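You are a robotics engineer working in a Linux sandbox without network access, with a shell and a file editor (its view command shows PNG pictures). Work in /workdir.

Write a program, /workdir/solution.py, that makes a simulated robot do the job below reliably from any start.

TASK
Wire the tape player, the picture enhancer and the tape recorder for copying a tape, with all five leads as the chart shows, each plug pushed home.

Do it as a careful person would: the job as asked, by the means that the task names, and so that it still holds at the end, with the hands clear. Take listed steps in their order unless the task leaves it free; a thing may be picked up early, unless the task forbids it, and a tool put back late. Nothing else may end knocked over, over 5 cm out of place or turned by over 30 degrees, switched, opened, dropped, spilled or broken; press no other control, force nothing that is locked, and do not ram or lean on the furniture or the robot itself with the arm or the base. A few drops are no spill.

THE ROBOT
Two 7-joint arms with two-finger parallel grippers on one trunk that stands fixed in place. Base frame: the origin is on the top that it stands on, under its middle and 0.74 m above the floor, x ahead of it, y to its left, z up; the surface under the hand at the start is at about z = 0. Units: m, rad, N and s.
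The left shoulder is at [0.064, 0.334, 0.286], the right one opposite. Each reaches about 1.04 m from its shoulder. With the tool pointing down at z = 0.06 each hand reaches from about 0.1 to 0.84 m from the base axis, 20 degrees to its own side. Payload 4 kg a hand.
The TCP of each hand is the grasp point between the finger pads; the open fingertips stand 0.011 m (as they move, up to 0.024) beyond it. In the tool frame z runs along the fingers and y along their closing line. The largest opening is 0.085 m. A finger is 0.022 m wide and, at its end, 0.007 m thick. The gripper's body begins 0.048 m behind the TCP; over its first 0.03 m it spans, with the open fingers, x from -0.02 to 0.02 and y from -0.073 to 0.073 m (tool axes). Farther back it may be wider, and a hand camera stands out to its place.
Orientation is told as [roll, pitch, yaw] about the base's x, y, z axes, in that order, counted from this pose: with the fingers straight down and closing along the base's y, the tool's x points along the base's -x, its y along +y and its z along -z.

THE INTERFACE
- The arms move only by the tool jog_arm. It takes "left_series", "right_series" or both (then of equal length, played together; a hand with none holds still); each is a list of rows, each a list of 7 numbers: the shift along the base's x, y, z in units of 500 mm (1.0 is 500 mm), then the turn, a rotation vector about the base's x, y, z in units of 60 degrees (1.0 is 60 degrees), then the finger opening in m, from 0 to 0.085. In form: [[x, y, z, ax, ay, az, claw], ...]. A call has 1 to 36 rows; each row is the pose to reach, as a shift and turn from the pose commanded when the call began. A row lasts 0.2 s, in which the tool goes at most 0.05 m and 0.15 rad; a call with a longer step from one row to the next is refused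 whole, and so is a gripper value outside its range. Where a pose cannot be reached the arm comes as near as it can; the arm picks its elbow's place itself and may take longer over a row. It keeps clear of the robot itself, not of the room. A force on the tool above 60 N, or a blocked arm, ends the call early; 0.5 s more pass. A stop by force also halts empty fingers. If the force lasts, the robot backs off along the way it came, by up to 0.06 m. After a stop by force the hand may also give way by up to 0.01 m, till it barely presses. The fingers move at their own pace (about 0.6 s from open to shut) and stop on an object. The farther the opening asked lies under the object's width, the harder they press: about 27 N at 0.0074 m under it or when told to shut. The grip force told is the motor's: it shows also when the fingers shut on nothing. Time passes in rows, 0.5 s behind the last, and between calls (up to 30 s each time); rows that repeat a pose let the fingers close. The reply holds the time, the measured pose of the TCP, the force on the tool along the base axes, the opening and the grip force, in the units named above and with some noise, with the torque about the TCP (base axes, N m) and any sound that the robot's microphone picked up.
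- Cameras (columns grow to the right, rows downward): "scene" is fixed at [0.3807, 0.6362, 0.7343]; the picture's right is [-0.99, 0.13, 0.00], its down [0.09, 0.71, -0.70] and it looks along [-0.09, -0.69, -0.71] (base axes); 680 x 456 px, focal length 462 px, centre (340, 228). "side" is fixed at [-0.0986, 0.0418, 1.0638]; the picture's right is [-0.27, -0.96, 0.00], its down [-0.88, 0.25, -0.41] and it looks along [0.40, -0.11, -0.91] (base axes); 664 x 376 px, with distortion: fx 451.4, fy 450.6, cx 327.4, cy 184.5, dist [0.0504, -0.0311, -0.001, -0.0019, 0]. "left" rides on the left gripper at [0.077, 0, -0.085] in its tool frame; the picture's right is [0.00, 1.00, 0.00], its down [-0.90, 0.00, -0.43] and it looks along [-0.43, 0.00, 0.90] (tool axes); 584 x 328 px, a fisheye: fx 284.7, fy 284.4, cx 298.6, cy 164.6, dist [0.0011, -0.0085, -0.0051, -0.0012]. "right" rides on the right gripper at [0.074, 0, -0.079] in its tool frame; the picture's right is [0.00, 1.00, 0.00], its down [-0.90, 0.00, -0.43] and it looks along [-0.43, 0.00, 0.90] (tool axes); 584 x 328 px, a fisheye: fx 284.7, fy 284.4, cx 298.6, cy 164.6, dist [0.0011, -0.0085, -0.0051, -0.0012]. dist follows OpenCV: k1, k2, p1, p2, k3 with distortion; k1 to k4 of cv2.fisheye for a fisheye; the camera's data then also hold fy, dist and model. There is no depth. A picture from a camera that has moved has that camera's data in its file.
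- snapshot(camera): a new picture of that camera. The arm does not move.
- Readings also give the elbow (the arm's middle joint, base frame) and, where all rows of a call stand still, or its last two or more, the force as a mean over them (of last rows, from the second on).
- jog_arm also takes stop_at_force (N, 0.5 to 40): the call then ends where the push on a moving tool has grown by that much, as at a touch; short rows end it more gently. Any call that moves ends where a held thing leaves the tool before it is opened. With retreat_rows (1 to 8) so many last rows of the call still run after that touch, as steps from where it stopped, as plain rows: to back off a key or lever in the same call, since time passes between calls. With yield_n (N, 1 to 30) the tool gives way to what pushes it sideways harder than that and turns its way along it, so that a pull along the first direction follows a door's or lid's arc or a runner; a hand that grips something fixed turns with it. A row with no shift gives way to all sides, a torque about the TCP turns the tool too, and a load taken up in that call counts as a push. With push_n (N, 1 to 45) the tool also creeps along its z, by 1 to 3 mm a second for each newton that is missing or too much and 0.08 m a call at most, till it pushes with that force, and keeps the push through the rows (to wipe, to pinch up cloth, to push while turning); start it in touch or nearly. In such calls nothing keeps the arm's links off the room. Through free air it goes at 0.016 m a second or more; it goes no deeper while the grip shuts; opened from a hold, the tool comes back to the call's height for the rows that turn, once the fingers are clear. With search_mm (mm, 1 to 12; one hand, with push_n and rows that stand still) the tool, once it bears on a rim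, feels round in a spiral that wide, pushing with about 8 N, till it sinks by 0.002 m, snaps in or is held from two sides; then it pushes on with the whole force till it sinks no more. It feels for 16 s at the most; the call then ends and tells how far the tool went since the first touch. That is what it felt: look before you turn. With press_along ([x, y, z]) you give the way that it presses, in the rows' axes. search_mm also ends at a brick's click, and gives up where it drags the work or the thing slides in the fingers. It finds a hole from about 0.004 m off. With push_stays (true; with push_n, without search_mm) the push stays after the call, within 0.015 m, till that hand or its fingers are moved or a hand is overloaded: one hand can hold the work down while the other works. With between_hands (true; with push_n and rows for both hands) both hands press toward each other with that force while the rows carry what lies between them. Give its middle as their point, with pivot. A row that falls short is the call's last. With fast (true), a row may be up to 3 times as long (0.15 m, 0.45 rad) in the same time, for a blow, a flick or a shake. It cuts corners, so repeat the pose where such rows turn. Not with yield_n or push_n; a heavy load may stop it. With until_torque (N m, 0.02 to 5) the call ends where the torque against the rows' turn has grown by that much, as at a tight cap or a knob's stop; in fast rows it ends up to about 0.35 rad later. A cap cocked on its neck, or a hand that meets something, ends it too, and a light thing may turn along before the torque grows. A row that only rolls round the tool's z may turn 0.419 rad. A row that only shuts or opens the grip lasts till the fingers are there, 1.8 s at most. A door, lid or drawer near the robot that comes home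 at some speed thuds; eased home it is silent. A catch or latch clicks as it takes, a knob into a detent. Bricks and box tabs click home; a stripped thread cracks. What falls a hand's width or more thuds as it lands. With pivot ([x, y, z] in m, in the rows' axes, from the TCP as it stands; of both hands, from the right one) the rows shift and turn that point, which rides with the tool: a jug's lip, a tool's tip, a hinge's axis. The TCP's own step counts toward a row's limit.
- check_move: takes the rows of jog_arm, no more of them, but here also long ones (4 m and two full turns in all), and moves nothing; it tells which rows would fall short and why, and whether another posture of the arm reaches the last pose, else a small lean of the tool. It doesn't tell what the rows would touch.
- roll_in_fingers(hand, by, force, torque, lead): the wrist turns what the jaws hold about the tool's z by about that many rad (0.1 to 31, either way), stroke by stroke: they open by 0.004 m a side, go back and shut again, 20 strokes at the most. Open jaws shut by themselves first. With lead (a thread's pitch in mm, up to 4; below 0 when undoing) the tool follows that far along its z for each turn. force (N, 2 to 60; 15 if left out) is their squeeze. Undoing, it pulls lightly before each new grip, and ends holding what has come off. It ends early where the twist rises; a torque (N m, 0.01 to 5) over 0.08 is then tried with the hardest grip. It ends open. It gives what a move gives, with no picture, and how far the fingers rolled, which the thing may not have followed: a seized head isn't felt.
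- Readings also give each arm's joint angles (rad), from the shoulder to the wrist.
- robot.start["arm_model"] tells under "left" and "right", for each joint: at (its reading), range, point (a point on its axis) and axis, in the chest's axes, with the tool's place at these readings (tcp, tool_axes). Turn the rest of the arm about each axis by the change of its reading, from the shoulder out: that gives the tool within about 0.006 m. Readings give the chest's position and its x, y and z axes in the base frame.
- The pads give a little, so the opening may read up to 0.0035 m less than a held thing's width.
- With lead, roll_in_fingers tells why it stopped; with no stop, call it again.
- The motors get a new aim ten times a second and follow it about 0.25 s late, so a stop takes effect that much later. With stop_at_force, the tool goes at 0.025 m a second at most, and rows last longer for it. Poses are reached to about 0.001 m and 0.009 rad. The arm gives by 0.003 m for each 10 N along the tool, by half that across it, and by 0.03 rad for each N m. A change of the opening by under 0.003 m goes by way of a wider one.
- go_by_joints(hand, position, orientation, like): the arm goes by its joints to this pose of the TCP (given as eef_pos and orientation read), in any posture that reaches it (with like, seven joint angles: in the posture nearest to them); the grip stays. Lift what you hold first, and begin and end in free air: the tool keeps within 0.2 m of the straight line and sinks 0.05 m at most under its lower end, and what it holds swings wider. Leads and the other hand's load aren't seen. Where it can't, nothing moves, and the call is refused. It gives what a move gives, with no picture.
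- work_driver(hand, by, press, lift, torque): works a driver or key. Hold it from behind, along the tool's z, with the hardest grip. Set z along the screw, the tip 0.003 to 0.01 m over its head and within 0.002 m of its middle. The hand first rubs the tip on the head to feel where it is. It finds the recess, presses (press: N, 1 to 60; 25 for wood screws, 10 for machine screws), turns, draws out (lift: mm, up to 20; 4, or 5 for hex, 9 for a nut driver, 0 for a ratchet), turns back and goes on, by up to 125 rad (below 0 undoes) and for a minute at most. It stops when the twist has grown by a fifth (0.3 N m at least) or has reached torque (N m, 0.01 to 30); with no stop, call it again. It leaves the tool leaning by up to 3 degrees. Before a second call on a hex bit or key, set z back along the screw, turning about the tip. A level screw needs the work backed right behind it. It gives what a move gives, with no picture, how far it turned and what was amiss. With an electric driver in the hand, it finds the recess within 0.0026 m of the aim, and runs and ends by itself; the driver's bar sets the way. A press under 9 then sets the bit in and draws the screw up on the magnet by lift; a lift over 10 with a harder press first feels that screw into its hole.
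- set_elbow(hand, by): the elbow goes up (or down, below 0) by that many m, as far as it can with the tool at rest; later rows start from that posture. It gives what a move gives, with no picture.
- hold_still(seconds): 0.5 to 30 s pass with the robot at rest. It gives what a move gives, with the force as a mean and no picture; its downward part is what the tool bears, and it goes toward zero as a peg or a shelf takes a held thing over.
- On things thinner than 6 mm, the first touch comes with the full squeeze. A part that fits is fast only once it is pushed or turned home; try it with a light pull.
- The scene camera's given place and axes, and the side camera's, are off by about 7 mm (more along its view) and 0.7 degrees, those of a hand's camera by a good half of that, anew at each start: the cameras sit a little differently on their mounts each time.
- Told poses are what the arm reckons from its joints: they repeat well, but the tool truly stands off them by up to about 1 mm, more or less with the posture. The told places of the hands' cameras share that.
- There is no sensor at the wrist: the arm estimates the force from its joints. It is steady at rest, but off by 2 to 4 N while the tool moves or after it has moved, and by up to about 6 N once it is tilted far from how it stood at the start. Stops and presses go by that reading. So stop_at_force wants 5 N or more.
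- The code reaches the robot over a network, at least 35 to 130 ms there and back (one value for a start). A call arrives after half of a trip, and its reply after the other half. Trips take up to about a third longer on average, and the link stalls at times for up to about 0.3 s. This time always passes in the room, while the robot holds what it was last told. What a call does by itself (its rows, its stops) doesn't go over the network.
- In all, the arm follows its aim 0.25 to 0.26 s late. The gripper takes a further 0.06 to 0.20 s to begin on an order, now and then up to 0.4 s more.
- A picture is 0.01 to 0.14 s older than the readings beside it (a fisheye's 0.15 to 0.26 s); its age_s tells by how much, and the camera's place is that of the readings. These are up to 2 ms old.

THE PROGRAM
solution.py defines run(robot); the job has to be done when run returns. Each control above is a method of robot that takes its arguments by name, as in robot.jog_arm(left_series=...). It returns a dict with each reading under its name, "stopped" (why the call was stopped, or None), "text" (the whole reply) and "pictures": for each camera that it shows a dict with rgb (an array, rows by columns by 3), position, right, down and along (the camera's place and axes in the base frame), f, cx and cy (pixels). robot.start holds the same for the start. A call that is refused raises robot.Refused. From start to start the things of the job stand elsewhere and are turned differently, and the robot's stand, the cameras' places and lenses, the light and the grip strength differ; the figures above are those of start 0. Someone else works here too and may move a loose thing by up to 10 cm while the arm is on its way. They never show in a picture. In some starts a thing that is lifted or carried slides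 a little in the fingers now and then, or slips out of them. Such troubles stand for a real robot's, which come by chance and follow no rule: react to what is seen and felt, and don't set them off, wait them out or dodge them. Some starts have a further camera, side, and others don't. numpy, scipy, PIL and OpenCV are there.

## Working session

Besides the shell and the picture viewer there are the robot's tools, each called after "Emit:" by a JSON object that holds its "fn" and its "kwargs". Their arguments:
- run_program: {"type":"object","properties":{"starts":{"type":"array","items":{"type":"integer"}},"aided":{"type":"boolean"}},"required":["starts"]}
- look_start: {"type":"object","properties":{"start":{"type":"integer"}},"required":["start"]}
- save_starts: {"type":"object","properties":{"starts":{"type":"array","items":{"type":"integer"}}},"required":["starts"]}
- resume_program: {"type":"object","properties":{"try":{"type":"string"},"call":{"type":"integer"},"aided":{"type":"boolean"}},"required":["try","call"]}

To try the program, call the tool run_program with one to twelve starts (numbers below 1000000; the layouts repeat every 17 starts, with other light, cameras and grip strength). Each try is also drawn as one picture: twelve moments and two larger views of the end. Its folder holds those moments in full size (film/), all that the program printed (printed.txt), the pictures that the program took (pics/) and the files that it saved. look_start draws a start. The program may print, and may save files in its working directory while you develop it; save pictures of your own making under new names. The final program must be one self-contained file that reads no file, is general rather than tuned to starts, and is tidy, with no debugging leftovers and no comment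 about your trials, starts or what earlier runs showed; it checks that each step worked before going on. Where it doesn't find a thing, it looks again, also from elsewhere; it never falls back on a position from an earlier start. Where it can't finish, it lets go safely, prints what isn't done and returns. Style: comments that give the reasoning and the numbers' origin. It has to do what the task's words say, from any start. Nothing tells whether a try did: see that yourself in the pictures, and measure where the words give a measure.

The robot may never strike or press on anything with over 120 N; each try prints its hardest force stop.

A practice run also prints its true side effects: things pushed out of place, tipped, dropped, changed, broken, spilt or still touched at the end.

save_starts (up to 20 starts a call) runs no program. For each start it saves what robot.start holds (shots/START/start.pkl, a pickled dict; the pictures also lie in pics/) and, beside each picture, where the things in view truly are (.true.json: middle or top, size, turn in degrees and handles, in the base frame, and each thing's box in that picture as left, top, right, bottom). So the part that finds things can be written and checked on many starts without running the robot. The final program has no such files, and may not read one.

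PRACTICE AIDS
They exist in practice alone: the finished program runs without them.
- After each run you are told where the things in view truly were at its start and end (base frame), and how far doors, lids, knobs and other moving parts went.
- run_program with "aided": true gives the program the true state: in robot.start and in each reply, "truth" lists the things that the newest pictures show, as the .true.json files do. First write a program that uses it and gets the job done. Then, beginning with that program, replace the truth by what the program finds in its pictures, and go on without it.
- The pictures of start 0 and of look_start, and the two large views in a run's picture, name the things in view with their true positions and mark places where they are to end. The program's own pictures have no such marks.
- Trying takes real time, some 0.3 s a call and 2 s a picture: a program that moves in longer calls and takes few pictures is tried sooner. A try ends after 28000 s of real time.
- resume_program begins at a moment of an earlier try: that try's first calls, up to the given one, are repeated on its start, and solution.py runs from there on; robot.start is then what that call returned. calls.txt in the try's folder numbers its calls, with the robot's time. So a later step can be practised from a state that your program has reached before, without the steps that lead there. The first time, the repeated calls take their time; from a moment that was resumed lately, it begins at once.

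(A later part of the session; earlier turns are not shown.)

```bash
cd /workdir && cmp solution.py old/solution_052.py && echo same && wc solution.py && cat src/80_job.py
```

```text
same
  2473  15509 128008 solution.py


# ---------------------------------------------------------------------------------------------
# The job
# ---------------------------------------------------------------------------------------------

# From the middle of the row outward: so no finished lead hangs over a socket that is still
# empty, and the hand, which ends up on the outer side, meets no standing plug.
ORDER = [("player", "VIDEO OUT"), ("enhancer", "IN"),
         ("recorder", "VIDEO IN"), ("enhancer", "OUT"),
         ("player", "SOUND 2"), ("recorder", "SOUND 1"),
         ("player", "SOUND 1"), ("recorder", "SOUND 2"),
         ("player", "PAUSE"), ("recorder", "PAUSE")]
# Where the hands go when glare hides a device's rings (the right one mirrored): high up and
# close before the shoulders, which is free air however the room lies.
LOOKOUTS = [(0.33, 0.26, 0.36), (0.30, 0.15, 0.40), (0.38, 0.36, 0.32)]
# Where to look for a plug, the likeliest first: so far ahead of the enhancer's middle, and so
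# far aside toward the socket's end of the lead. One picture covers about 0.5 by 0.3 m well.
SEARCH = [(-0.17, 0.2), (-0.17, -0.2), (-0.1, 0.42), (-0.1, -0.42), (0, 0.12), (0, -0.12),
          (-0.3, 0.1), (-0.3, 0.5), (-0.3, -0.5), (0.03, 0.4), (0.03, -0.4)]
MOST_TRIES = 14        # for each socket
MOST_DEVICE_MOVES = 8
MOST_KNOCKS = 3        # an arm that keeps running into things has the room wrong
MOST_TIME = 5000       # s; a try at a socket takes about a minute
TUG = 11               # N; a free lead pulls with under 1 N, but the reading drifts by up to 6
SHUT = 0.0008          # a gap under this holds nothing: a 4 mm cable, less what the pads give


class Job:
    def __init__(self, robot):
        self.body, self.room = Body(robot), None
        self.first_places, self.left_at = {}, {}          # of the devices
        self.device_moves = 0
        self.sighted = {colour: [] for colour in CHART}   # free plugs, roughly, as last seen
        self.missed = np.zeros(3)                         # where a plug last seemed to be gone
        self.tries, self.setbacks = dict.fromkeys(ORDER, 0), dict.fromkeys(ORDER, 0)
        # Sockets that need attention, because their plug ...
        self.caught = []        # ... may have its cable under a device
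        self.hemmed = set()     # ... could not be got at
        self.unsure = set()     # ... may or may not stand in them
        self.loose = []         # ... may have popped, the likeliest first
        self.strained = set()   # ... may stand proud: tugged, it creeps up 4 mm before it pops

    # Looking

    def find_devices(self):
        body, views = self.body, list(self.body.first_views)
        for hand in HANDS:
            body.grip(hand, READY_GAP)
        for lookout in (*LOOKOUTS, None):
            devices = {name: fit_device(name, [r for v in views for r in find_rings(v, size[2])])
                       for name, (size, _) in DEVICES.items()}
            if all(devices.values()):
                break
            if lookout is None:
                raise Setback("not all three devices were found")
            for hand, side in zip(HANDS, (1, -1)):
                goal = pose(np.multiply(lookout, [1, side, 1]), FINGERS_DOWN)
                body.jog(hand, steps_through([body.tool(hand), goal, goal], 0.03))
                views.append(body.view(hand))
        self.room = body.room = Room(devices, [flat(arm.points[0]) for arm in body.arms.values()])
        body.tracker = Tracker(body.cameras, devices)
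        for view in views:
            body.tracker.learn(view)

    def note_plugs(self, view, colours):
        for colour in colours:
            for plug in spot_plugs(view, colour, self.room):
                same = [p for p in self.sighted[colour] if norm(p.centre - plug.centre) < 0.03]
                self.forget(plug, 0.03)
                self.sighted[colour].append(max(same + [plug], key=lambda p: p.match))

    def forget(self, plug, within=0.05):
        self.sighted[plug.colour] = [p for p in self.sighted[plug.colour]
                                     if norm(p.centre - plug.centre) > within]

    def survey(self, ahead, aside, colours):
        """Looks down on a part of the table, counted from the middle of the enhancer."""
        target = self.room.devices["enhancer"].frame[:3, 3] + [ahead, aside, 0]
        eyes = [np.array([x, target[1] - share * aside, z])
                for share in (0, 0.2) for z in (0.38, 0.44)
                for x in np.clip(target[0] + np.array([-0.04, 0.04]), 0.22, 0.4)]
        view = self.body.look_at("left" if aside > 0 else "right", target, eyes, (EX, -EX))
        if view:
            self.note_plugs(view, colours)

    def close_view(self, guess, sides):
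        """A picture of the plug from as near as can be, and from about one of two angles
        (degrees) round its axis; or None."""
        along, target = level(heading(guess.axis)), guess.point(0.03)
        others = (sides[0] + 12, sides[1] - 12, sides[0] - 15, sides[1] + 15)
        for distances, hand, angles in itertools.product(
                ((0.2, 0.25, 0.3), (0.35, 0.4)), hands_for(target + 0.15 * along), (sides, others)):
            for distance in distances:
                eyes = [target + distance * unit(turn(angle * along) @ EZ + slant * along)
                        for angle in np.radians(angles) for slant in (-0.3, 0, 0.3)]
                eyes = [eye for eye in eyes if self.room.in_sight(eye, guess.centre)]
                view = self.body.look_at(hand, target, eyes)
                if view:
                    return view
        return None

    def close_views(self, guess):
        """Two pictures from either side of the plug: a cable shows its height only across it."""
        first = self.close_view(guess, (-20, 20))
        if first is None:
            return []
        sight, across = first.eye - guess.point(0.03), np.cross(level(heading(guess.axis)), EZ)
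        side = np.degrees(np.arctan2(sight @ across, sight[2]))
        second = self.close_view(guess, (side - 40, side + 40))
        return [first, second] if second else [first]

    def find_plug(self, socket):
        """A free plug of the socket's lead, measured from close by, with the pictures. If both
        are free it takes the one at the socket's end of the lead."""
        colour, free = LEAD_OF[socket], 2 - (PARTNER[socket] in self.room.seated)
        here, there = self.room.socket(socket)[1], self.room.socket(PARTNER[socket])[1]
        side, checked = np.sign(here - there), []
        parts = [(ahead, aside * side) for ahead, aside in SEARCH]

        def credit(plug):
            return plug.match - 0.15 * sum(norm(plug.centre - place) < 0.04 for place in checked)

        def fitness(plug):
            aside = np.clip(plug.centre[1] - (here + there) / 2, -0.3, 0.3)
            return side * (0.03 * plug.axis[1] + 0.3 * aside)

        for _ in range(25):
            # The more of the table has been searched, the poorer a guess is worth a close look.
            early = len(parts) > 7
            least = 0.42 if early else LEAST_MATCH if parts else 0.6 * LEAST_MATCH
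            likely = [p for p in self.sighted[colour] if credit(p) > least]
            guess = max(likely, default=None, key=lambda p: min(credit(p), 0.5) + fitness(p))
            if guess is None or (early and len(likely) < free and fitness(guess) < 0):
                if not parts:
                    break
                self.survey(*parts.pop(0), [colour])
                continue
            self.forget(guess)
            checked.append(guess.centre)
            views = self.close_views(guess)
            plug = locate_plug(views, colour, guess.centre, self.room) if len(views) == 2 else None
            if plug is None:
                for view in views:
                    self.note_plugs(view, [colour])
                continue
            self.forget(plug)
            self.sighted[colour].append(replace(plug, match=0.8))
            seen_across = abs(plug.axis @ unit(views[0].eye - views[1].eye)) < 0.75
            if seen_across and norm(plug.centre - guess.centre) < 0.08:
                return settled(plug, self.room), views
        raise Setback(f"no free {colour} plug was found")

    def study(self, socket):
        """A planner for the socket's plug, from new pictures."""
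        plug, views = self.find_plug(socket)
        whim = min(0.3 * max(self.setbacks[socket], self.tries[socket] - 1), 1.5)
        return Planner(self.body, plug, trace_cable(views, plug.colour, plug.tail, self.room),
                       Ground(views, plug, self.room), whim)

    def follow_cable(self, colour, cable):
        """The cable traced on as far as it can be seen, and the last pictures of it."""
        body, views = self.body, []
        while len(cable) * CABLE_STEP < CABLE_LENGTH[colour]:
            target, views = cable[-1] + 0.04 * unit(cable[-1] - cable[-2]), []
            near, far = hands_for(target)
            for slant in ((-0.5, 0), (0, 0.4), (0, -0.4)):
                eyes = [target + distance * unit([slant[0] + nearer, slant[1], 1])
                        for distance in (0.24, 0.3, 0.36) for nearer in (0, -0.2)]
                views.append(body.look_at(near, target, eyes) or body.look_at(far, target, eyes))
            views = [view for view in views if view]
            if len(views) < 2:
                raise Setback(f"the {colour} cable is out of sight")
            more = trace_cable(views, colour, cable[-2:], self.room)
            cable = np.r_[cable, more[1:]]
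            if len(more) * CABLE_STEP < 0.15:   # it ended within these pictures
                break
        return cable[:int(CABLE_LENGTH[colour] / CABLE_STEP)], views

    def look_down(self, sockets):
        """Pictures of the sockets from up to three sides, one at a time."""
        for slant in ((-0.3, 0), (-0.1, 0.35), (-0.6, -0.3)):
            target = np.mean([self.room.socket(socket) for socket in sockets], 0)
            near, far = hands_for(target)
            eyes = [target + distance * unit([*slant, 1]) for distance in (0.26, 0.3, 0.34)]
            view = (self.body.look_at(near, target, eyes, (EX, -EX))
                    or self.body.look_at(far, target, eyes))
            if view:
                yield view

    def measure(self, guess):
        """Finds a device anew that may have moved."""
        self.body.tracker.reset(guess)
        for _ in self.look_down([(guess.name, label) for label in guess.sockets]):
            if self.body.tracker.sure_of(guess.name):
                self.left_at[guess.name] = self.room.devices[guess.name]
                return
        raise Setback(f"the {guess.name} is not where it was thought to be")

    def review(self):
        """Looks at the unsure sockets of one device. Where no hole shows, a plug stands."""
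        room, name = self.room, min(self.unsure)[0]
        covered = [socket for socket in self.unsure if socket[0] == name]
        self.unsure -= set(covered)
        for view in self.look_down(covered):
            for socket in [s for s in covered if seen_empty(view, room.socket(s))]:
                covered.remove(socket)
                if socket in room.seated:
                    del room.seated[socket]
                    self.strained |= {PARTNER[socket]} & set(room.seated)
            if not covered or (self.all_snapped() and set(covered) <= set(room.seated)):
                return
        for socket in set(covered) - set(room.seated):
            self.note_standing(socket)

    def note_standing(self, socket):
        self.room.seated[socket] = self.room.front(socket)
        self.loose.insert(0, socket)

    def all_snapped(self):
        return self.body.snaps - self.body.pops >= len(self.room.seated)

    # Handling leads

    def get_ready(self, carry):
        """Brings the hand aloft over the lead, in a posture that lasts through the carry."""
        body, hand = self.body, carry.hand

        def hindered():
            return body.rehearse(hand, body.joints(hand)[None], [carry.path])[0] < -0.003

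        body.shunned.append((hand, carry.posture))   # unless all goes well
        if body.rehearse(hand, carry.posture[None], [carry.path])[0] < 0.003:
            body.make_way(hand)
        body.reach(hand, carry.posture)
        if hindered():
            body.park(OTHER[hand])
        if hindered():
            body.go_by_joints(hand, body.route(hand, [carry.posture]))
        if hindered():
            raise Setback(f"the {hand} arm has no room for the carry")
        body.shunned.clear()

    def take(self, carry, plug):
        body, hand, grasp = self.body, carry.hand, carry.grasp
        body.opening[hand] = grasp.gap
        body.lower(hand, *carry.way_in[:2])
        if grasp.station < BARREL_LENGTH and self.has_gone(plug, body.view(hand)):
            raise Setback("the plug is not where it was measured")
        # A cable is so thin that the fingertips have to graze what it lies on.
        deeper = 0.001 * (grasp.station > BARREL_LENGTH)
        body.feel(hand, shifted(grasp.tool, -deeper * grasp.frame[:3, 2]))
        body.grip(hand, 0.0)
        self.check_hold(carry)

    def has_gone(self, plug, view):
        """Whether the plug was moved while the arm was on its way. If it was missed at this same
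        place before, and yet was found there again, it is only in the hand's shadow."""
        if not view.shows(plug.centre) or self.room.hides(view.eye, plug.tail).any():
            return False
        again = refine_plug([view], plug, lying=True)
        if again.match > LEAST_MATCH / 2 and norm(again.centre - plug.centre) < 0.008:
            return False
        before, self.missed = self.missed, plug.centre
        return norm(plug.centre - before) > 0.004

    def check_hold(self, carry):
        gap = self.body.gap(carry.hand)
        # On the 13 mm barrel, or else on the cable or the sleeve; the pads give a little.
        least, most = (0.0112, 0.015) if carry.grasp.station < BARREL_LENGTH else (SHUT, 0.014)
        if not least < gap < most:
            raise Setback(f"the fingers are {1000 * gap:.1f} mm apart, which is no proper hold")

    def push_home(self, carry, socket):
        """Pushes the held plug in until it snaps: straight, then feeling round, then harder."""
        body, hand, seated = self.body, carry.hand, self.room.seated
        body.view(hand)   # the rings, from close by, set the socket's place right
        shift = self.room.socket(socket) + GRIP_STATION * EZ - carry.end[:3, 3]
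        if norm(shift) > 0.01:
            raise Setback("the device has moved")
        over, home = shifted(carry.way[-1], shift), shifted(carry.way_out[0], shift)
        body.move(hand, over)
        heard = body.snaps
        # The aim lies deeper by what the arm gives under the push.
        body.move(hand, shifted(home, -0.008 * EZ), step=0.002, stop_at_force=15)
< truncated lines 289-303 >
..._along=[0, 0, -1], push_n=18)

    def let_go(self, carry):
        body, hand = self.body, carry.hand
        body.grip(hand, READY_GAP)
        body.jog(hand, steps_through([body.tool(hand), *carry.way_out[1:]], 0.015))
        body.rise(hand)   # a lead that is now done stands higher than it did

    def carry_out(self, carry, plug, socket=None):
        """Makes the carry: into the socket, or else onto its resting place. After a mishap it
        lays the lead back where it was."""
        body, hand, seated = self.body, carry.hand, self.room.seated
        self.get_ready(carry)
        try:
            self.take(carry, plug)
            for part in (carry.way[:1], carry.way[1:]):
                stopped = body.move(hand, *part, step=0.02, stop_at_force=TUG)
                self.check_hold(carry)
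                if stopped:
                    self.caught += [end for end in CHART[plug.colour] if end not in seated]
                    self.strained |= set(CHART[plug.colour]) & set(seated)
                    raise Setback("the lead is caught")
            if socket:
                self.unsure.add(socket)
                self.push_home(carry, socket)
                self.unsure.remove(socket)
                seated[socket] = -carry.end[:3, 2]
            else:
                body.move(hand, carry.way_out[0], step=0.004, stop_at_force=7)
        except Setback as setback:
            if isinstance(setback, Refusal):
                body.shunned.append((hand, carry.posture))
            if body.gap(hand) < SHUT:
                self.forget(plug)
            self.lay_back(carry)
            raise
        self.forget(plug)
        self.let_go(carry)

    def lay_back(self, carry):
        """Goes back along the carry with what the fingers hold, lets go and rises."""
        body, hand = self.body, carry.hand
        if body.opening[hand] == 0 and body.gap(hand) > SHUT:
            here, way = body.tool(hand), [carry.grasp.tool, *carry.way, carry.way_out[0]]
            leg = np.argmin([segment_distance(here[:3, 3], a[:3, 3], b[:3, 3])
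                             for a, b in zip(way, way[1:])])
            body.jog(hand, steps_through([here, *way[leg:0:-1]], 0.015))
            for _ in range(2):   # the first stop may be only a taut lead going slack
                body.jog(hand, steps_through([body.tool(hand), way[0]], 0.005), stop_at_force=7)
        body.grip(hand, max(READY_GAP, carry.grasp.gap))
        body.jog(hand, steps_through([body.tool(hand), body.aloft(body.tool(hand))], 0.02))

    def press(self, socket):
        """Takes hold of a plug that stands in its socket, and pushes it home."""
        if socket not in self.room.seated:
            return
        body, lean = self.body, self.room.seated.pop(socket)   # it is no obstacle to this hold
        carry = Planner(body).pressing(socket)
        self.room.seated[socket] = lean
        if carry is None:
            raise Setback(f"no way to press the {LEAD_OF[socket]} plug")
        self.get_ready(carry)
        try:
            body.lower(carry.hand, *carry.way_in[:2])
            body.feel(carry.hand, carry.way_in[2])
            body.grip(carry.hand, 0.0)
            if body.gap(carry.hand) < BARREL_RADIUS:   # something else covered the hole
                del self.room.seated[socket]
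            self.check_hold(carry)
            self.bear_down(carry.hand)
        finally:
            self.let_go(carry)

    def swing_out(self, socket):
        """Swings the socket's lead round its other, seated plug and out onto the table; tells
        whether it did."""
        self.hemmed.discard(socket)
        other = PARTNER[socket]
        if other not in self.room.seated:
            return False
        seated = Plug(LEAD_OF[other], self.room.socket(other) + BARREL_LENGTH / 2 * EZ, -EZ)
        cable, views = self.follow_cable(seated.colour, seated.tail)
        axis = unit(cable[-1] - cable[-2])
        free = Plug(seated.colour, cable[-1] + (PLUG_LENGTH - BARREL_LENGTH / 2) * axis, axis)
        planner = Planner(self.body, free, cable[::-1], Ground(views, free, self.room), whim=0.5)
        carry = planner.swinging(other)
        if carry:
            self.carry_out(carry, free)
            self.sighted[free.colour] = []
        return carry is not None

    # Handling devices

    def unpin(self, socket):
        """Lifts a device off the cable of this socket's plug, if one stands on it."""
        planner, colour = self.study(socket), LEAD_OF[socket]
        if not planner.pinned():
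            so_far = np.r_[planner.plug.tail[:1], planner.cable]
            planner.cable, _ = self.follow_cable(colour, so_far)
        if planner.pinned():
            self.measure(planner.pinned()[0])
        pinned = planner.pinned()
        # The enhancer is light enough to tip up under a shove.
        if pinned and (pinned[0].name != "enhancer" and self.heave(*pinned) or self.shove(*pinned)):
            self.caught.insert(0, socket)
        elif len(planner.cable) * CABLE_STEP > 0.9 * CABLE_LENGTH[colour]:
            self.caught = [s for s in self.caught if s != PARTNER[socket]]   # all of it was seen

    def make_room(self, plug):
        """Shoves a device back that stands too close to the plug; tells whether it did."""
        balls = np.c_[plug.point([0, 0.02, 0.04]), [0.045] * 3]   # what a skewed hand needs
        return plug.centre[2] < 0.035 and any(
            self.shove(device, balls) for device in self.room.devices.values()
            if device.distance(plug.centre) < 0.04)

    def put_back(self, device):
        """A cable has dragged the device along, which may have strained the plugs as well."""
        seated, away = set(self.room.seated), device.place - self.first_places[device.name]
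        self.left_at[device.name] = device
        for socket in seated & {(device.name, label) for label in device.sockets}:
            self.strained |= seated & {socket, PARTNER[socket]}
        if norm(away[:2]) > 0.035 or abs(away[2]) > 0.33:   # two thirds of what is allowed
            self.shove(device, np.empty((0, 4)))

    def shove(self, device, balls):
        """Shoves the device back, off the balls; tells whether there was a way to do so."""
        goal = place_behind(self.room, device, self.first_places[device.name], balls, heaved=False)
        if goal is None or self.device_moves >= MOST_DEVICE_MOVES:
            return False
        body, move = self.body, goal.place - device.place
        offset = shove_offset(device, norm(move[:2]), move[2])
        spot = device.size * [-0.5, 0, 1] + [0, offset, -0.028]
        start, end = outward(device.frame, spot), outward(goal.frame, spot)
        # The fingers rub upward, which takes the weight off the front feet.
        carry = Planner(body).shoving(device, start, end - start + 0.014 * EZ)
        if carry is None:
            return False
        self.device_moves += 1
        self.get_ready(carry)
        hand = carry.hand
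        try:
            body.grip(hand, 0.0)
            body.lower(hand, *carry.way_in[:2])
            body.feel(hand, carry.way_in[2])
            for _ in range(2):   # the second makes up for what the arm gave in the first
                path = steps_through([body.tool(hand), *carry.way], 0.005)
                body.jog(hand, path, stop_at_force=35)
        finally:
            body.jog(hand, steps_through([body.tool(hand), *carry.way_in[1::-1]], 0.015))
            body.grip(hand, READY_GAP)
        self.measure(goal)
        return True

    def heave(self, device, balls):
        """Lifts the device back, off the balls; tells whether there was a way to do so."""
        goal = place_behind(self.room, device, self.first_places[device.name], balls, heaved=True)
        if goal is None:
            return False
        body, motion = self.body, goal.frame @ np.linalg.inv(device.frame)
        holds = clasp(body, device, motion)
        if holds is None:
            return False
        self.device_moves += 1
        near, far = hands_for(device.place)
        body.make_way(far)
        for hand in (far, near):
            route = body.route(hand, [holds[hand][1]])
            if route is None:
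                raise Setback(f"no clear way for the {hand} arm")
            body.go_by_joints(hand, route)
        try:
            for hand, (way, _) in holds.items():
                body.grip(hand, 0.0)
                body.lower(hand, *way[:2])
                body.feel(hand, way[2])
            body.heave(motion)
        finally:
            for hand, (way, _) in holds.items():
                beside = shifted(body.tool(hand), (way[1] - way[2])[:3, 3])
                body.jog(hand, [beside] * 2 + steps_through([beside, body.aloft(beside)], 0.015))
                body.grip(hand, READY_GAP)
        self.measure(goal)
        return True

    # What to do next

    def advance(self, socket):
        """Seats a plug in the socket, or moves it to where that can be done next time."""
        if socket in self.hemmed and self.swing_out(socket):
            return
        self.hemmed.add(socket)   # unless all goes well
        planner = self.study(socket)
        plug = planner.plug
        for end in CHART[plug.colour]:
            if norm(plug.point(0) - self.room.socket(end)) < 0.012 and plug.axis[2] < -0.95:
                self.note_standing(end)
                return
        seating = planner.seating(socket)
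        # A short cable may spring its plug back from wherever it is laid near by.
        laid_twice = (self.tries[socket] - self.setbacks[socket]) % 3 == 2
        if not seating and laid_twice and plug.colour in SHORT_LEADS and self.swing_out(socket):
            return
        # Every fourth try lays the plug elsewhere, in case its place is what makes it fail.
        shifting = planner.shifting(socket) if not seating or self.tries[socket] % 4 == 0 else None
        carry = shifting or seating
        # A hold that is much askew or far along the cable is less sure than a shove.
        if not seating and (not shifting or shifting.cost > 2.6) and self.make_room(plug):
            self.hemmed.discard(socket)
            return
        if carry is None:
            self.body.shunned.clear()
            raise Setback(f"no way to take the {plug.colour} plug where it lies")
        if self.setbacks[socket] % 4:
            self.hemmed.discard(socket)
        self.carry_out(carry, plug, None if shifting else socket)
        self.hemmed.discard(socket)
        for other in self.sighted[plug.colour]:
            other.centre = other.towed(carry.end[:3, 3], arched=not shifting)
        if shifting:
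            centre = outward(carry.end, (carry.grasp.station - BARREL_LENGTH / 2) * EX)
            self.sighted[plug.colour].append(Plug(plug.colour, centre, carry.end[:3, 0], 1.0))

    def hems_mate(self, socket):
        """Whether beginning a long lead at this socket would tow its other plug up to a device."""
        room, colour = self.room, LEAD_OF[socket]
        if colour in SHORT_LEADS or PARTNER[socket] in room.seated:
            return False
        moves = [(plug.centre, plug.towed(room.socket(socket)))
                 for plug in self.sighted[colour] if plug.match > 0.35]
        return any(norm(end - start) > 0.03 and device.distance(end) < 0.04
                   for start, end in moves for device in room.devices.values())

    def next_socket(self, left):
        """A socket that gives trouble waits, as other moves may free its lead. So does one whose
        lead is better begun at the other end, and with it those further out on its device."""
        later = [s for s in left if self.hems_mate(s) and not self.hems_mate(PARTNER[s])]

        def rank(socket):
            waits = any(s[0] == socket[0] and ORDER.index(s) <= ORDER.index(socket) for s in later)
            return ORDER.index(socket) + 0.4 * self.setbacks[socket] + 3.5 * waits

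        return min(left, key=rank)

    def look_around(self):
        self.find_devices()
        for ahead, aside in ((-0.12, -0.42), (-0.17, -0.15), (-0.12, 0.42), (-0.17, 0.15)):
            self.survey(ahead, aside, CHART)
        devices, sighted = self.room.devices, self.sighted
        self.first_places = {name: device.place for name, device in devices.items()}
        self.left_at = dict(devices)
        self.caught = [socket for socket in ORDER if any(
            runs_into(plug, devices[socket[0]]) for plug in sighted[LEAD_OF[socket]])]
        self.caught += [socket for socket in ORDER if socket not in self.caught and any(
            stands_between(sighted[LEAD_OF[socket]], device) for device in devices.values())]

    def work(self):
        body, devices, seated = self.body, self.room.devices, self.room.seated
        pops, finished = body.pops, False
        while body.knocks < MOST_KNOCKS:
            left = [s for s in ORDER if s not in seated and self.tries[s] < MOST_TRIES
                    and body.reading["time"] < MOST_TIME]
            # After a pop, and once at the end, all plugs are checked.
            if body.pops > pops or not (left or finished):
                self.unsure |= set(seated)
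                self.loose = list(seated)[::-1]
            pops, finished = body.pops, not left
            # A lead is pressed when it is done, before later ones hang in the hand's way.
            strained = [s for s in self.strained if PARTNER[s] in seated or not left]
            dragged = [d for d in devices.values() if d.apart(self.left_at[d.name]) > 0.012]
            try:
                if self.unsure:
                    self.review()
                elif dragged:
                    self.put_back(dragged[0])
                elif self.loose and not self.all_snapped():
                    self.press(self.loose.pop(0))
                elif strained:
                    self.strained.remove(min(strained))
                    self.press(min(strained))
                elif self.caught and self.device_moves < MOST_DEVICE_MOVES - 2:
                    self.unpin(self.caught.pop(0))
                elif left:
                    socket = self.next_socket(left)
                    self.tries[socket] += 1
                    self.setbacks[socket] += 1   # unless all goes well
                    self.advance(socket)
                    self.setbacks[socket] -= 1
                else:
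                    return
            except Setback as setback:
                print(f"Setback: {setback}.")


def run(robot):
    job = Job(robot)
    try:
        job.look_around()
        job.work()
        for hand in HANDS:
            job.body.make_way(hand)
    except Setback as setback:
        print(f"Stopped: {setback}.")
    undone = [socket for socket in ORDER if job.room is None or socket not in job.room.seated]
    for device, label in undone:
        print(f"Not done: the {LEAD_OF[device, label]} lead is not in the {device}'s {label}.")
    if not undone:
        print("All ten plugs are home.")
```

```bash
cd /workdir && ls; cat exp/press.py; cat t32.py; cat mk.sh
```

```text
__pycache__
c1.py
c2.py
c3.py
c4.py
ed.py
ev.py
exp
fin.py
h1.py
k0.py
k1.py
k2.py
k3.py
k4.py
k5.py
k6.py
k7.py
k8.py
lg.sh
lib.py
mk.sh
mock.py
mont.py
mv.py
old
p1.py
p2.py
pics
pl.py
pp.sh
rp.py
runs
seg.sh
shots
show.py
sm.py
solution.py
src
start0
t1.py
t10.py
t10b.py
t11.py
t12.py
t13.py
t14.py
t15.py
t16.py
t17.py
t18.py
t19.py
t2.py
t20.py
t21.py
t22.py
t23.py
t24.py
t3.py
t30.py
t31.py
t32.py
t33.py
t34.py
t35.py
t4.py
t5.py
t6.py
t7.py
t8.py
t9.py
tl.sh
tmp
vis.py
hook(Job,'push_home',None,lambda j,r,c,s:j.strained.update([s]*(LEAD_OF[s] not in SHORT_LEADS)))
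from lib import *
import glob,re,os,collections
# for each seating: was a search needed, and what height followed
rows=[]
for R in sys.argv[1:]:
  for d in sorted(glob.glob('runs/%03d_*'%int(R))):
    run=R+'.'+d.split('start')[1]
    if not os.path.exists(d+'/log.pkl'): continue
    L=load(run); seated=set(); ev=[]; live={}; tprev=0
    for name,n,kw,r in L[1:]:
        if name=='note' or name=='check_move': continue
        if name=='jog_arm' and kw.get('press_along'):
            h='left' if 'left_series' in kw else 'right'
            ev.append((n,kw['push_n'],round(r['time']-tprev,1),r[h+'_finger_gap'],np.array(r[h+'_eef_pos']),np.round(r[h+'_wrist_force'])))
        if name!='snapshot': tprev=r['time']
        if name=='snapshot':
            new=set(r['seated'])-seated; seated=set(r['seated'])
            for s in new:
                if ev: live[s]=dict(run=run,s=s,ev=ev,pos=ev[-1][4],z=[]); rows.append(live[s])
            if not new and ev and ev[-1][1]==18:
                for s,l in live.items():
                    for e in ev:
                        if abs(l['pos'][1]-e[4][1])<0.02: l['z'].append('P%d'%e[0])
            ev=[]
            for t in r.get('truth',[]):
                for s,l in live.items():
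                    if t['name']==LEAD_OF[s]+' plug' and abs(t['centre'][1]-l['ev'][0][4][1])<0.02 and t['tilt']<12:
                        home=0.087 if LEAD_OF[s]=='blue' else 0.074 if s[0]=='enhancer' else 0.089
                        v=round((t['centre'][2]-home)*1000)
                        if not l['z'] or l['z'][-1]!=v: l['z'].append(v)
pickle.dump(rows,open('tmp/rows.pkl','wb'))
C=collections.Counter()
for l in rows:
    srch=any(e[1]==16 for e in l['ev']); z=[v for v in l['z'] if not isinstance(v,str)]
    C[srch,max(z,default=None)]+=1
    if srch or max(z,default=0)>=2: print(l['run'],l['s'],[(e[0],e[1],e[2],e[3]) for e in l['ev']],l['z'])
print(C)
#!/bin/bash
# mk.sh [exp files]: concatenates the sources (and development extras) into solution.py
cd /workdir; cat src/*.py "$@" > solution.py; python3 -m py_compile solution.py; date
```

```bash
cd /workdir && sed -n 278,310p src/80_job.py; ls runs | tail -30; python3 t32.py 50 51 2>&1 | tail -40
```

```text
        shift = self.room.socket(socket) + GRIP_STATION * EZ - carry.end[:3, 3]
        if norm(shift) > 0.01:
            raise Setback("the device has moved")
        over, home = shifted(carry.way[-1], shift), shifted(carry.way_out[0], shift)
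        body.move(hand, over)
        heard = body.snaps
        # The aim lies deeper by what the arm gives under the push.
        body.move(hand, shifted(home, -0.008 * EZ), step=0.002, stop_at_force=15)
        if body.snaps == heard:
            self.check_hold(carry)
            body.jog(hand, [body.tool(hand)] * 2, press_along=[0, 0, -1], push_n=16, search_mm=5)
        if body.snaps == heard:
            # The plug sits askew, perhaps because a half-done lead is pinched and tugged with it.
            self.strained |= {socket} | {s for s in seated if PARTNER[s] not in seated}
            self.check_hold(carry)
            body.jog(hand, [body.tool(hand)] * 2, press_along=[0, 0, -1], push_n=24)
        if body.snaps == heard:
            raise Setback("the plug did not snap in")
        self.bear_down(hand)

    def bear_down(self, hand):
        """After a stop the hand gives way, which draws a plug up to 2 mm back out of its seat."""
        self.body.jog(hand, [self.body.tool(hand)] * 4, press_along=[0, 0, -1], push_n=18)

    def let_go(self, carry):
        body, hand = self.body, carry.hand
        body.grip(hand, READY_GAP)
        body.jog(hand, steps_through([body.tool(hand), *carry.way_out[1:]], 0.015))
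        body.rise(hand)   # a lead that is now done stands higher than it did

    def carry_out(self, carry, plug, socket=None):
        """Makes the carry: into the socket, or else onto its resting place. After a mishap it
        lays the lead back where it was."""
049_start517
049_start518
049_start519
049_start520
049_start521
050_start515
051_start522
051_start523
051_start524
051_start525
051_start526
051_start527
051_start528
051_start529
051_start530
051_start531
051_start532
051_start533
052_start534
052_start535
052_start536
052_start537
052_start538
052_start539
052_start540
052_start541
052_start542
052_start543
052_start544
052_start545
50.515 ('recorder', 'SOUND 1') [(219, 16, 16.1, 0.0129), (220, 18, 1.4, 0.0129)] [1]
51.523 ('enhancer', 'OUT') [(196, 16, 5.6, 0.0129), (197, 18, 1.4, 0.0129)] [1]
51.523 ('recorder', 'SOUND 1') [(571, 16, 15.6, 0.0129), (572, 18, 1.3, 0.0129), (584, 18, 1.3, 0.0129), (593, 18, 1.4, 0.0131)] [0]
51.523 ('recorder', 'SOUND 2') [(617, 16, 4.6, 0.0129), (618, 18, 1.3, 0.0129), (627, 18, 1.3, 0.0129), (636, 18, 1.3, 0.0129)] [0]
51.524 ('enhancer', 'OUT') [(107, 16, 8.1, 0.0127), (108, 18, 1.4, 0.0127)] [1]
51.524 ('player', 'SOUND 2') [(135, 16, 3.6, 0.0127), (136, 18, 1.4, 0.0127)] []
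51.524 ('recorder', 'SOUND 1') [(160, 16, 8.2, 0.0127), (161, 18, 1.4, 0.0127)] [0]
51.525 ('recorder', 'SOUND 2') [(392, 16, 5.8, 0.0128), (393, 18, 1.4, 0.0128), (401, 18, 1.5, 0.0128), (409, 18, 1.3, 0.0128)] [0]
51.525 ('player', 'PAUSE') [(430, 16, 5.2, 0.0128), (431, 18, 1.4, 0.0128)] [0]
51.526 ('enhancer', 'OUT') [(215, 16, 11.8, 0.0128), (216, 18, 1.3, 0.0128)] [1]
51.526 ('recorder', 'SOUND 1') [(306, 16, 2.3, 0.0128), (307, 18, 1.3, 0.0128), (315, 18, 1.4, 0.0128), (323, 18, 1.3, 0.0128)] [0]
51.527 ('recorder', 'SOUND 2') [(475, 16, 6.2, 0.0128), (476, 18, 1.4, 0.0128), (486, 18, 1.3, 0.0128), (496, 18, 1.3, 0.0128)] [0]
51.528 ('player', 'VIDEO OUT') [(34, 16, 5.3, 0.0129), (35, 18, 1.4, 0.0129)] [0]
51.528 ('recorder', 'VIDEO IN') [(83, 16, 1.6, 0.0129), (84, 18, 1.4, 0.0129)] [0]
51.528 ('recorder', 'SOUND 2') [(259, 16, 5.9, 0.0129), (260, 18, 1.4, 0.0129), (270, 18, 1.4, 0.0129), (279, 18, 1.4, 0.0129)] [0]
51.529 ('enhancer', 'OUT') [(120, 16, 7.5, 0.0127), (121, 18, 1.4, 0.0127)] [1]
51.529 ('player', 'SOUND 2') [(145, 16, 2.0, 0.0127), (146, 18, 1.3, 0.0127)] [0, 1]
51.530 ('recorder', 'VIDEO IN') [(236, 18, 1.4, 0.0129)] [0, 4, 0]
51.530 ('enhancer', 'OUT') [(421, 16, 15.1, 0.0129), (422, 18, 1.3, 0.0129), (430, 18, 1.4, 0.0129)] [0]
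51.530 ('player', 'PAUSE') [(662, 16, 1.6, 0.0129), (663, 18, 1.4, 0.0129)] [0]
51.531 ('enhancer', 'IN') [(78, 16, 9.9, 0.0128), (79, 18, 1.4, 0.0128)] [1]
51.532 ('enhancer', 'IN') [(148, 16, 3.4, 0.0128), (149, 18, 1.6, 0.0128)] [0]
51.533 ('player', 'VIDEO OUT') [(60, 16, 1.7, 0.0129), (61, 18, 1.4, 0.0129)] [1]
51.533 ('enhancer', 'IN') [(85, 16, 7.6, 0.0129), (86, 18, 1.4, 0.0129)] [0]
51.533 ('enhancer', 'OUT') [(153, 16, 9.7, 0.0129), (154, 18, 1.4, 0.0129)] [0]
51.533 ('player', 'SOUND 2') [(176, 16, 12.2, 0.0129), (177, 18, 1.4, 0.0129)] [1, 0]
51.533 ('player', 'SOUND 1') [(224, 16, 2.4, 0.0129), (225, 18, 1.4, 0.0129), (233, 18, 1.4, 0.0129), (241, 18, 1.4, 0.0129)] [0]
51.533 ('player', 'PAUSE') [(305, 16, 1.9, 0.0129), (306, 18, 1.4, 0.0129)] [0]
Counter({(False, 0): 97, (True, 0): 17, (True, 1): 9, (False, 1): 5, (True, None): 1, (False, 4): 1})
```

```bash
cd /workdir && d=$(ls -d runs/052_*start542); ls $d $d/film | head -50; cat $d/printed.txt; wc $d/calls.txt; grep -v check_move $d/calls.txt | cut -c1-170 | grep -n -i -E "push_n|snap|pop|stop" | head -80
```

```text
runs/052_start542:
calls.txt
film
film.png
pics
printed.txt
solution.py

runs/052_start542/film:
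00_0s.png
01_35s.png
02_78s.png
03_133s.png
04_191s.png
05_271s.png
06_341s.png
07_479s.png
08_692s.png
09_855s.png
10_1004s.png
11_1113s.png
Setback: the lead is caught.
Setback: the arm has no room for that move.
All ten plugs are home.
 487 1948 9922 runs/052_start542/calls.txt
5:5 6.0 s snapshot
8:8 9.2 s snapshot
11:11 12.7 s snapshot
14:14 17.3 s snapshot
18:18 24.1 s snapshot
22:22 30.2 s snapshot
25:25 33.1 s snapshot
28:28 36.2 s snapshot
31:31 40.5 s snapshot
34:34 44.9 s snapshot
37:37 49.0 s snapshot
40:40 52.9 s snapshot
45:45 62.1 s snapshot
48:48 65.6 s snapshot
51:51 72.8 s snapshot
61:61 90.2 s snapshot
64:64 94.0 s snapshot
70:70 107.3 s snapshot
75:75 133.0 s snapshot
84:84 148.4 s snapshot
87:87 152.3 s snapshot
90:90 158.0 s snapshot
94:94 165.5 s snapshot
98:98 177.8 s snapshot
103:103 191.3 s snapshot
112:112 208.6 s snapshot
115:115 214.3 s snapshot
121:121 233.4 s snapshot
126:126 254.9 s snapshot
135:135 271.8 s snapshot
138:138 276.3 s snapshot
143:143 289.3 s snapshot
148:148 304.2 s snapshot
158:158 326.0 s snapshot
162:162 334.0 s snapshot
175:175 374.3 s snapshot
178:178 377.4 s snapshot
183:183 392.4 s snapshot
188:188 408.6 s snapshot
196:196 424.1 s snapshot
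201:201 433.6 s snapshot
206:206 443.9 s snapshot
209:209 448.9 s snapshot
212:212 451.8 s snapshot
215:215 455.4 s snapshot
219:219 462.5 s snapshot
222:222 465.1 s snapshot
225:225 468.6 s snapshot
229:229 475.3 s snapshot
234:234 489.5 s snapshot
237:237 494.1 s snapshot
241:241 500.7 s snapshot
244:244 505.5 s snapshot
247:247 511.0 s snapshot
254:254 530.6 s snapshot
263:263 554.3 s snapshot
268:268 587.4 s snapshot
277:277 601.4 s snapshot
280:280 606.2 s snapshot
287:287 627.1 s snapshot
304:304 689.1 s snapshot
308:308 695.1 s snapshot
311:311 701.3 s snapshot
314:314 704.7 s snapshot
317:317 708.9 s snapshot
320:320 712.7 s snapshot
323:323 715.6 s snapshot
326:326 719.2 s snapshot
329:329 721.6 s snapshot
332:332 725.8 s snapshot
335:335 730.8 s snapshot
338:338 733.6 s snapshot
341:341 737.0 s snapshot
344:344 741.2 s snapshot
347:347 744.5 s snapshot
353:353 761.1 s snapshot
358:358 794.6 s snapshot
380:380 838.6 s snapshot
384:384 847.8 s snapshot
389:389 865.0 s snapshot
```

```bash
cd /workdir && cat t31.py; ls runs/052_start542/pics | grep png | tr '\n' ' '; sed -n 1,60p src/00*.py; cat exp/dev.py | head -80; cat exp/lim.py
```

```text
from lib import *
import glob,os
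d='runs/049_start515'
calls=[l.split() for l in open(d+'/calls.txt')]
sn=[int(c[0]) for c in calls if c[3]=='snapshot']
P=[p for p in sorted(glob.glob(d+'/pics/*.png')) if not os.path.basename(p).startswith('000')]
print(len(sn),len(P))
M=dict(zip(sn,P))
ns=[int(a) for a in sys.argv[1:]]
mont([cv2.imread(M[n]) for n in ns],2,'tmp/a.png',1.4,labels=['%d %s'%(n,M[n][-13:]) for n in ns])
000_left.png 000_right.png 000_scene.png 000_side.png 006_right.png 009_right.png 013_left.png 017_left.png 022_right.png 027_right.png 030_right.png 034_right.png 037_right.png 041_left.png 045_left.png 048_left.png 055_left.png 058_left.png 062_left.png 075_left.png 078_left.png 086_left.png 093_left.png 103_left.png 107_left.png 111_left.png 115_left.png 120_left.png 127_left.png 137_right.png 141_right.png 148_left.png 155_left.png 165_left.png 168_left.png 174_left.png 180_left.png 191_left.png 195_left.png 210_left.png 213_left.png 219_left.png 225_left.png 233_right.png 239_right.png 244_right.png 247_right.png 250_right.png 254_left.png 258_right.png 261_left.png 264_right.png 268_right.png 274_right.png 277_right.png 281_right.png 285_right.png 288_left.png 295_left.png 305_right.png 311_right.png 320_right.png 323_right.png 331_left.png 349_right.png 354_right.png 357_right.png 360_right.png 363_right.png 366_right.png 369_right.png 372_right.png 375_right.png 378_right.png 382_right.png 385_right.png 388_right.png 391_right.png 394_right.png 400_left.png 406_left.png 429_right.png 433_right.png 439_left.png 444_left.png 454_left.png 458_left.png 463_left.png 468_left.png 478_right.png 483_right.png 490_right.png 496_right.png 505_right.png 508_right.png 512_right.png 516_right.png 522_right.png 532_right.png 535_left.png 538_right.png """Wires the tape player, the picture enhancer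 and the tape recorder as the chart shows.

The hand cameras find the devices by their rows of coloured socket rings, and each plug by its
colour and outline. One hand picks the plug up, stands it on its pin and pushes it into its socket
until it is heard to snap. A plug that can't be taken so is first laid somewhere better, and a
device that stands on a cable is set back a little. After any mishap the program looks afresh and
tries again; at the end it looks at every socket and draws both arms up.
"""
import contextlib
import functools
import itertools
import re
from dataclasses import dataclass, replace

import cv2
import numpy as np
from scipy import ndimage
from scipy.spatial import cKDTree
from scipy.spatial.transform import Rotation

HANDS = ("left", "right")
OTHER = {"left": "right", "right": "left"}
EX, EY, EZ = np.eye(3)
FINGERS_DOWN = np.diag([-1.0, 1.0, -1.0])  # the tool's axes at orientation [0, 0, 0]

# The chart, line by line: the lead's colour and the two sockets that it joins.
CHART = {
    "yellow": (("player", "VIDEO OUT"), ("enhancer", "IN")),
    "green": (("enhancer", "OUT"), ("recorder", "VIDEO IN")),
    "white": (("player", "SOUND 1"), ("recorder", "SOUND 1")),
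    "red": (("player", "SOUND 2"), ("recorder", "SOUND 2")),
    "blue": (("player", "PAUSE"), ("recorder", "PAUSE")),
}
LEAD_OF = {socket: colour for colour, pair in CHART.items() for socket in pair}
PARTNER = {a: b for pair in CHART.values() for a, b in (pair, pair[::-1])}

# The devices as measured (m): depth, width and height; and for each labelled socket the colour
# of its ring and how far it lies to the left of the middle. All sockets are holes in the top.
DEVICES = {
    "player": ((0.19, 0.25, 0.075), {"PAUSE": ("blue", 0.075), "SOUND 1": ("white", 0.025),
                                     "SOUND 2": ("red", -0.025), "VIDEO OUT": ("yellow", -0.075)}),
    "recorder": ((0.19, 0.25, 0.075), {"VIDEO IN": ("yellow", 0.075), "SOUND 1": ("white", 0.025),
                                       "SOUND 2": ("red", -0.025), "PAUSE": ("blue", -0.075)}),
    "enhancer": ((0.12, 0.14, 0.060), {"IN": ("yellow", 0.03), "OUT": ("yellow", -0.03)}),
}
SOCKET_INSET = 0.040   # from a device's front to its row of sockets
RING_RADIUS = 0.011

# The leads as measured (m). A plug is a pin, a barrel, whose face comes to sit on the device,
# and a tapering sleeve from which the cable leaves.
CABLE_LENGTH = {"yellow": 0.30, "green": 0.30, "white": 0.62, "red": 0.62, "blue": 0.76}
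SHORT_LEADS = ("yellow", "green")
PIN_LENGTH = {"yellow": 0.010, "green": 0.010, "white": 0.010, "red": 0.010, "blue": 0.014}
CABLE_RADIUS = 0.002
BARREL_RADIUS = 0.0065
BARREL_LENGTH = 0.026
PLUG_LENGTH = 0.038    # barrel and sleeve


# ======================= development harness (not part of the program) =======================
import pickle, time, traceback, builtins
np.set_printoptions(precision=4,suppress=True,linewidth=170)
LOG=None; SPY=None
def print(*a):
    builtins.print(*a,file=LOG,flush=True)
class Spy:
    def __init__(s,robot):
        s.r=robot; s.Refused=robot.Refused; s.start=dict(robot.start); s.n=0; s.last=s.start; s.f=open('log.pkl','wb'); s.verbose=False; s.tag=''; s.truth=[]; s.t0=time.time()
        pickle.dump(('start',0,{},s.start),s.f)
    def note(s,kind,**kw): pickle.dump(('note',s.n,kind,kw),s.f); s.f.flush()
    def __getattr__(s,name):
        def call(**kw):
            if time.time()-s.t0>LIMIT: raise TimeoutError()
            try: r=getattr(s.r,name)(**kw)
            except s.Refused: print(' REFUSED',name,{k:np.round(v,3) if isinstance(v,list) else v for k,v in kw.items()} if name!='jog_arm' else '',s.last['left_joint angles'],s.last['right_joint angles']); raise
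            s.n+=1
            if name=='snapshot':
                r['tag']=s.tag; s.truth=r.get('truth',[]); r['seated']=dict(s.job.room.seated) if s.job.room else {}
            elif name!='check_move':
                s.last=r
                h=kw.get('hand') or ('left' if 'left_series' in kw else 'right')
                extra=[l for l in r['text'].split('\n') if not any(k in l for k in ('chest','allow a turn','time:','left_','right_','so far'))]
                extra=[re.sub(r'stopped in row (\d+) .*the force on the tool changed by as much as was asked.*',r'TOUCH r\1',l) for l in extra]
                print('   ' if extra else '      ','#%d %.1f'%(s.n,r['time']),s.tag,name[:3],h,r[h+'_eef_pos'],'F',r.get(h+'_mean force',r[h+'_wrist_force']),'gap',r[h+'_finger_gap'],*extra)
            pickle.dump((name,s.n,kw,r if name=='snapshot' else {k:v for k,v in r.items() if k!='pictures'}),s.f); s.f.flush()
            return r
        return call
def desc(c): return 'none' if c is None else '%s roll %d lean %d skew %d rev %d st %.3f side %d to %s cost %.2f'%(c.hand,round(np.degrees(c.grasp.kind[1])),round(np.degrees(c.grasp.kind[2])),round(np.degrees(c.grasp.kind[3])),c.grasp.kind[4],c.grasp.station,round(np.degrees(heading(c.end[:3,2]+c.end[:3,0]))),c.end[:3,3].round(3),c.cost)
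def hook(cls,name,before=None,after=None):
    old=getattr(cls,name)
    def new(self,*a,**k):
        tag=SPY.tag; SPY.tag=name
        try:
            if before: before(self,*a,**k)
            r=old(self,*a,**k)
            if after: after(self,r,*a,**k)
            return r
        finally: SPY.tag=tag
    setattr(cls,name,new)
def found(job,r,socket):
    p=r[0]; T=[t for t in SPY.truth if t['name']==p.colour+' plug']; t=min(T,key=lambda t:norm(t['centre']-p.centre),default=None)
    print(' PLUG #%d'%SPY.n,p.centre,'head %d tilt %d match %.2f'%(np.degrees(heading(p.axis)),np.degrees(np.arcsin(p.axis[2])),p.match),*(['err',((p.centre-t['centre'])*1000).round(1),'yaw',t['yaw'],'tilt',t.get('tilt')] if t else []))
    SPY.note('plug',socket=socket,plug=vars(p),seated=dict(job.room.seated),tries=job.tries[socket])
for n in ('survey','close_views','review','get_ready','take','push_home','lay_back'): hook(Job,n)
hook(Job,'close_views',lambda j,g:(print('  guess #%d'%SPY.n,g.colour,g.centre,'head %d match %.2f'%(np.degrees(heading(g.axis)),g.match)),SPY.note('guess',plug=dict(vars(g)))))
hook(Job,'find_plug',None,found)
hook(Job,'advance',lambda j,s:print('== #%d t%.0f'%(SPY.n,SPY.last['time']),LEAD_OF[s],s,j.tries[s]))
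hook(Job,'carry_out',lambda j,c,p,s=None:print(' SEAT' if s else ' SHIFT',desc(c)))
hook(Job,'review',lambda j:print(' REVIEW #%d'%SPY.n,min(j.unsure)[0]),lambda j,r:print('  seated',len(j.room.seated),'snaps',j.body.snaps,'pops',j.body.pops))
hook(Job,'unpin',lambda j,s:print(' UNPIN #%d'%SPY.n,s))
for n in ('heave','shove'): hook(Job,n,lambda j,d,g,n=n:print(' %s #%d'%(n.upper(),SPY.n),d.name,d.place,getattr(place_behind(j.room,d,j.first_places[d.name],g,n=='heave'),'place',None)),lambda j,r,d,g:print('  now',r,j.room.devices[d.name].place))
hook(Job,'put_back',lambda j,d:print(' DRAGGED #%d'%SPY.n,d.name,j.left_at[d.name].place,d.place))
hook(Planner,'shoving',None,lambda p,c,d,s,u:print('  shoving',s,u,c and (c.hand,np.degrees(c.grasp.kind),c.cost)))
hook(Job,'follow_cable',None,lambda j,r,c,s:(print('  cable',len(s),len(r[0]),r[0][-1]),SPY.note('cable',cable=r[0],seated=dict(j.room.seated))))
hook(Job,'swing_out',lambda j,s:print(' FOLLOW #%d'%SPY.n,s))
hook(Job,'press',lambda j,s:print(' PRESS #%d'%SPY.n,s))
hook(Job,'look_around',lambda j:setattr(SPY,'job',j))
real_run=run
def run(robot):
    global LOG,SPY
    LOG=open('log.txt','w'); SPY=Spy(robot)
    try: real_run(SPY)
    except Exception: print(traceback.format_exc()); builtins.print(traceback.format_exc().strip().split('\n')[-1])
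    builtins.print('seated',len(SPY.job.room.seated),'tries',list(SPY.job.tries.values()),'wall %.0f'%(time.time()-SPY.t0))
LIMIT=3600
```

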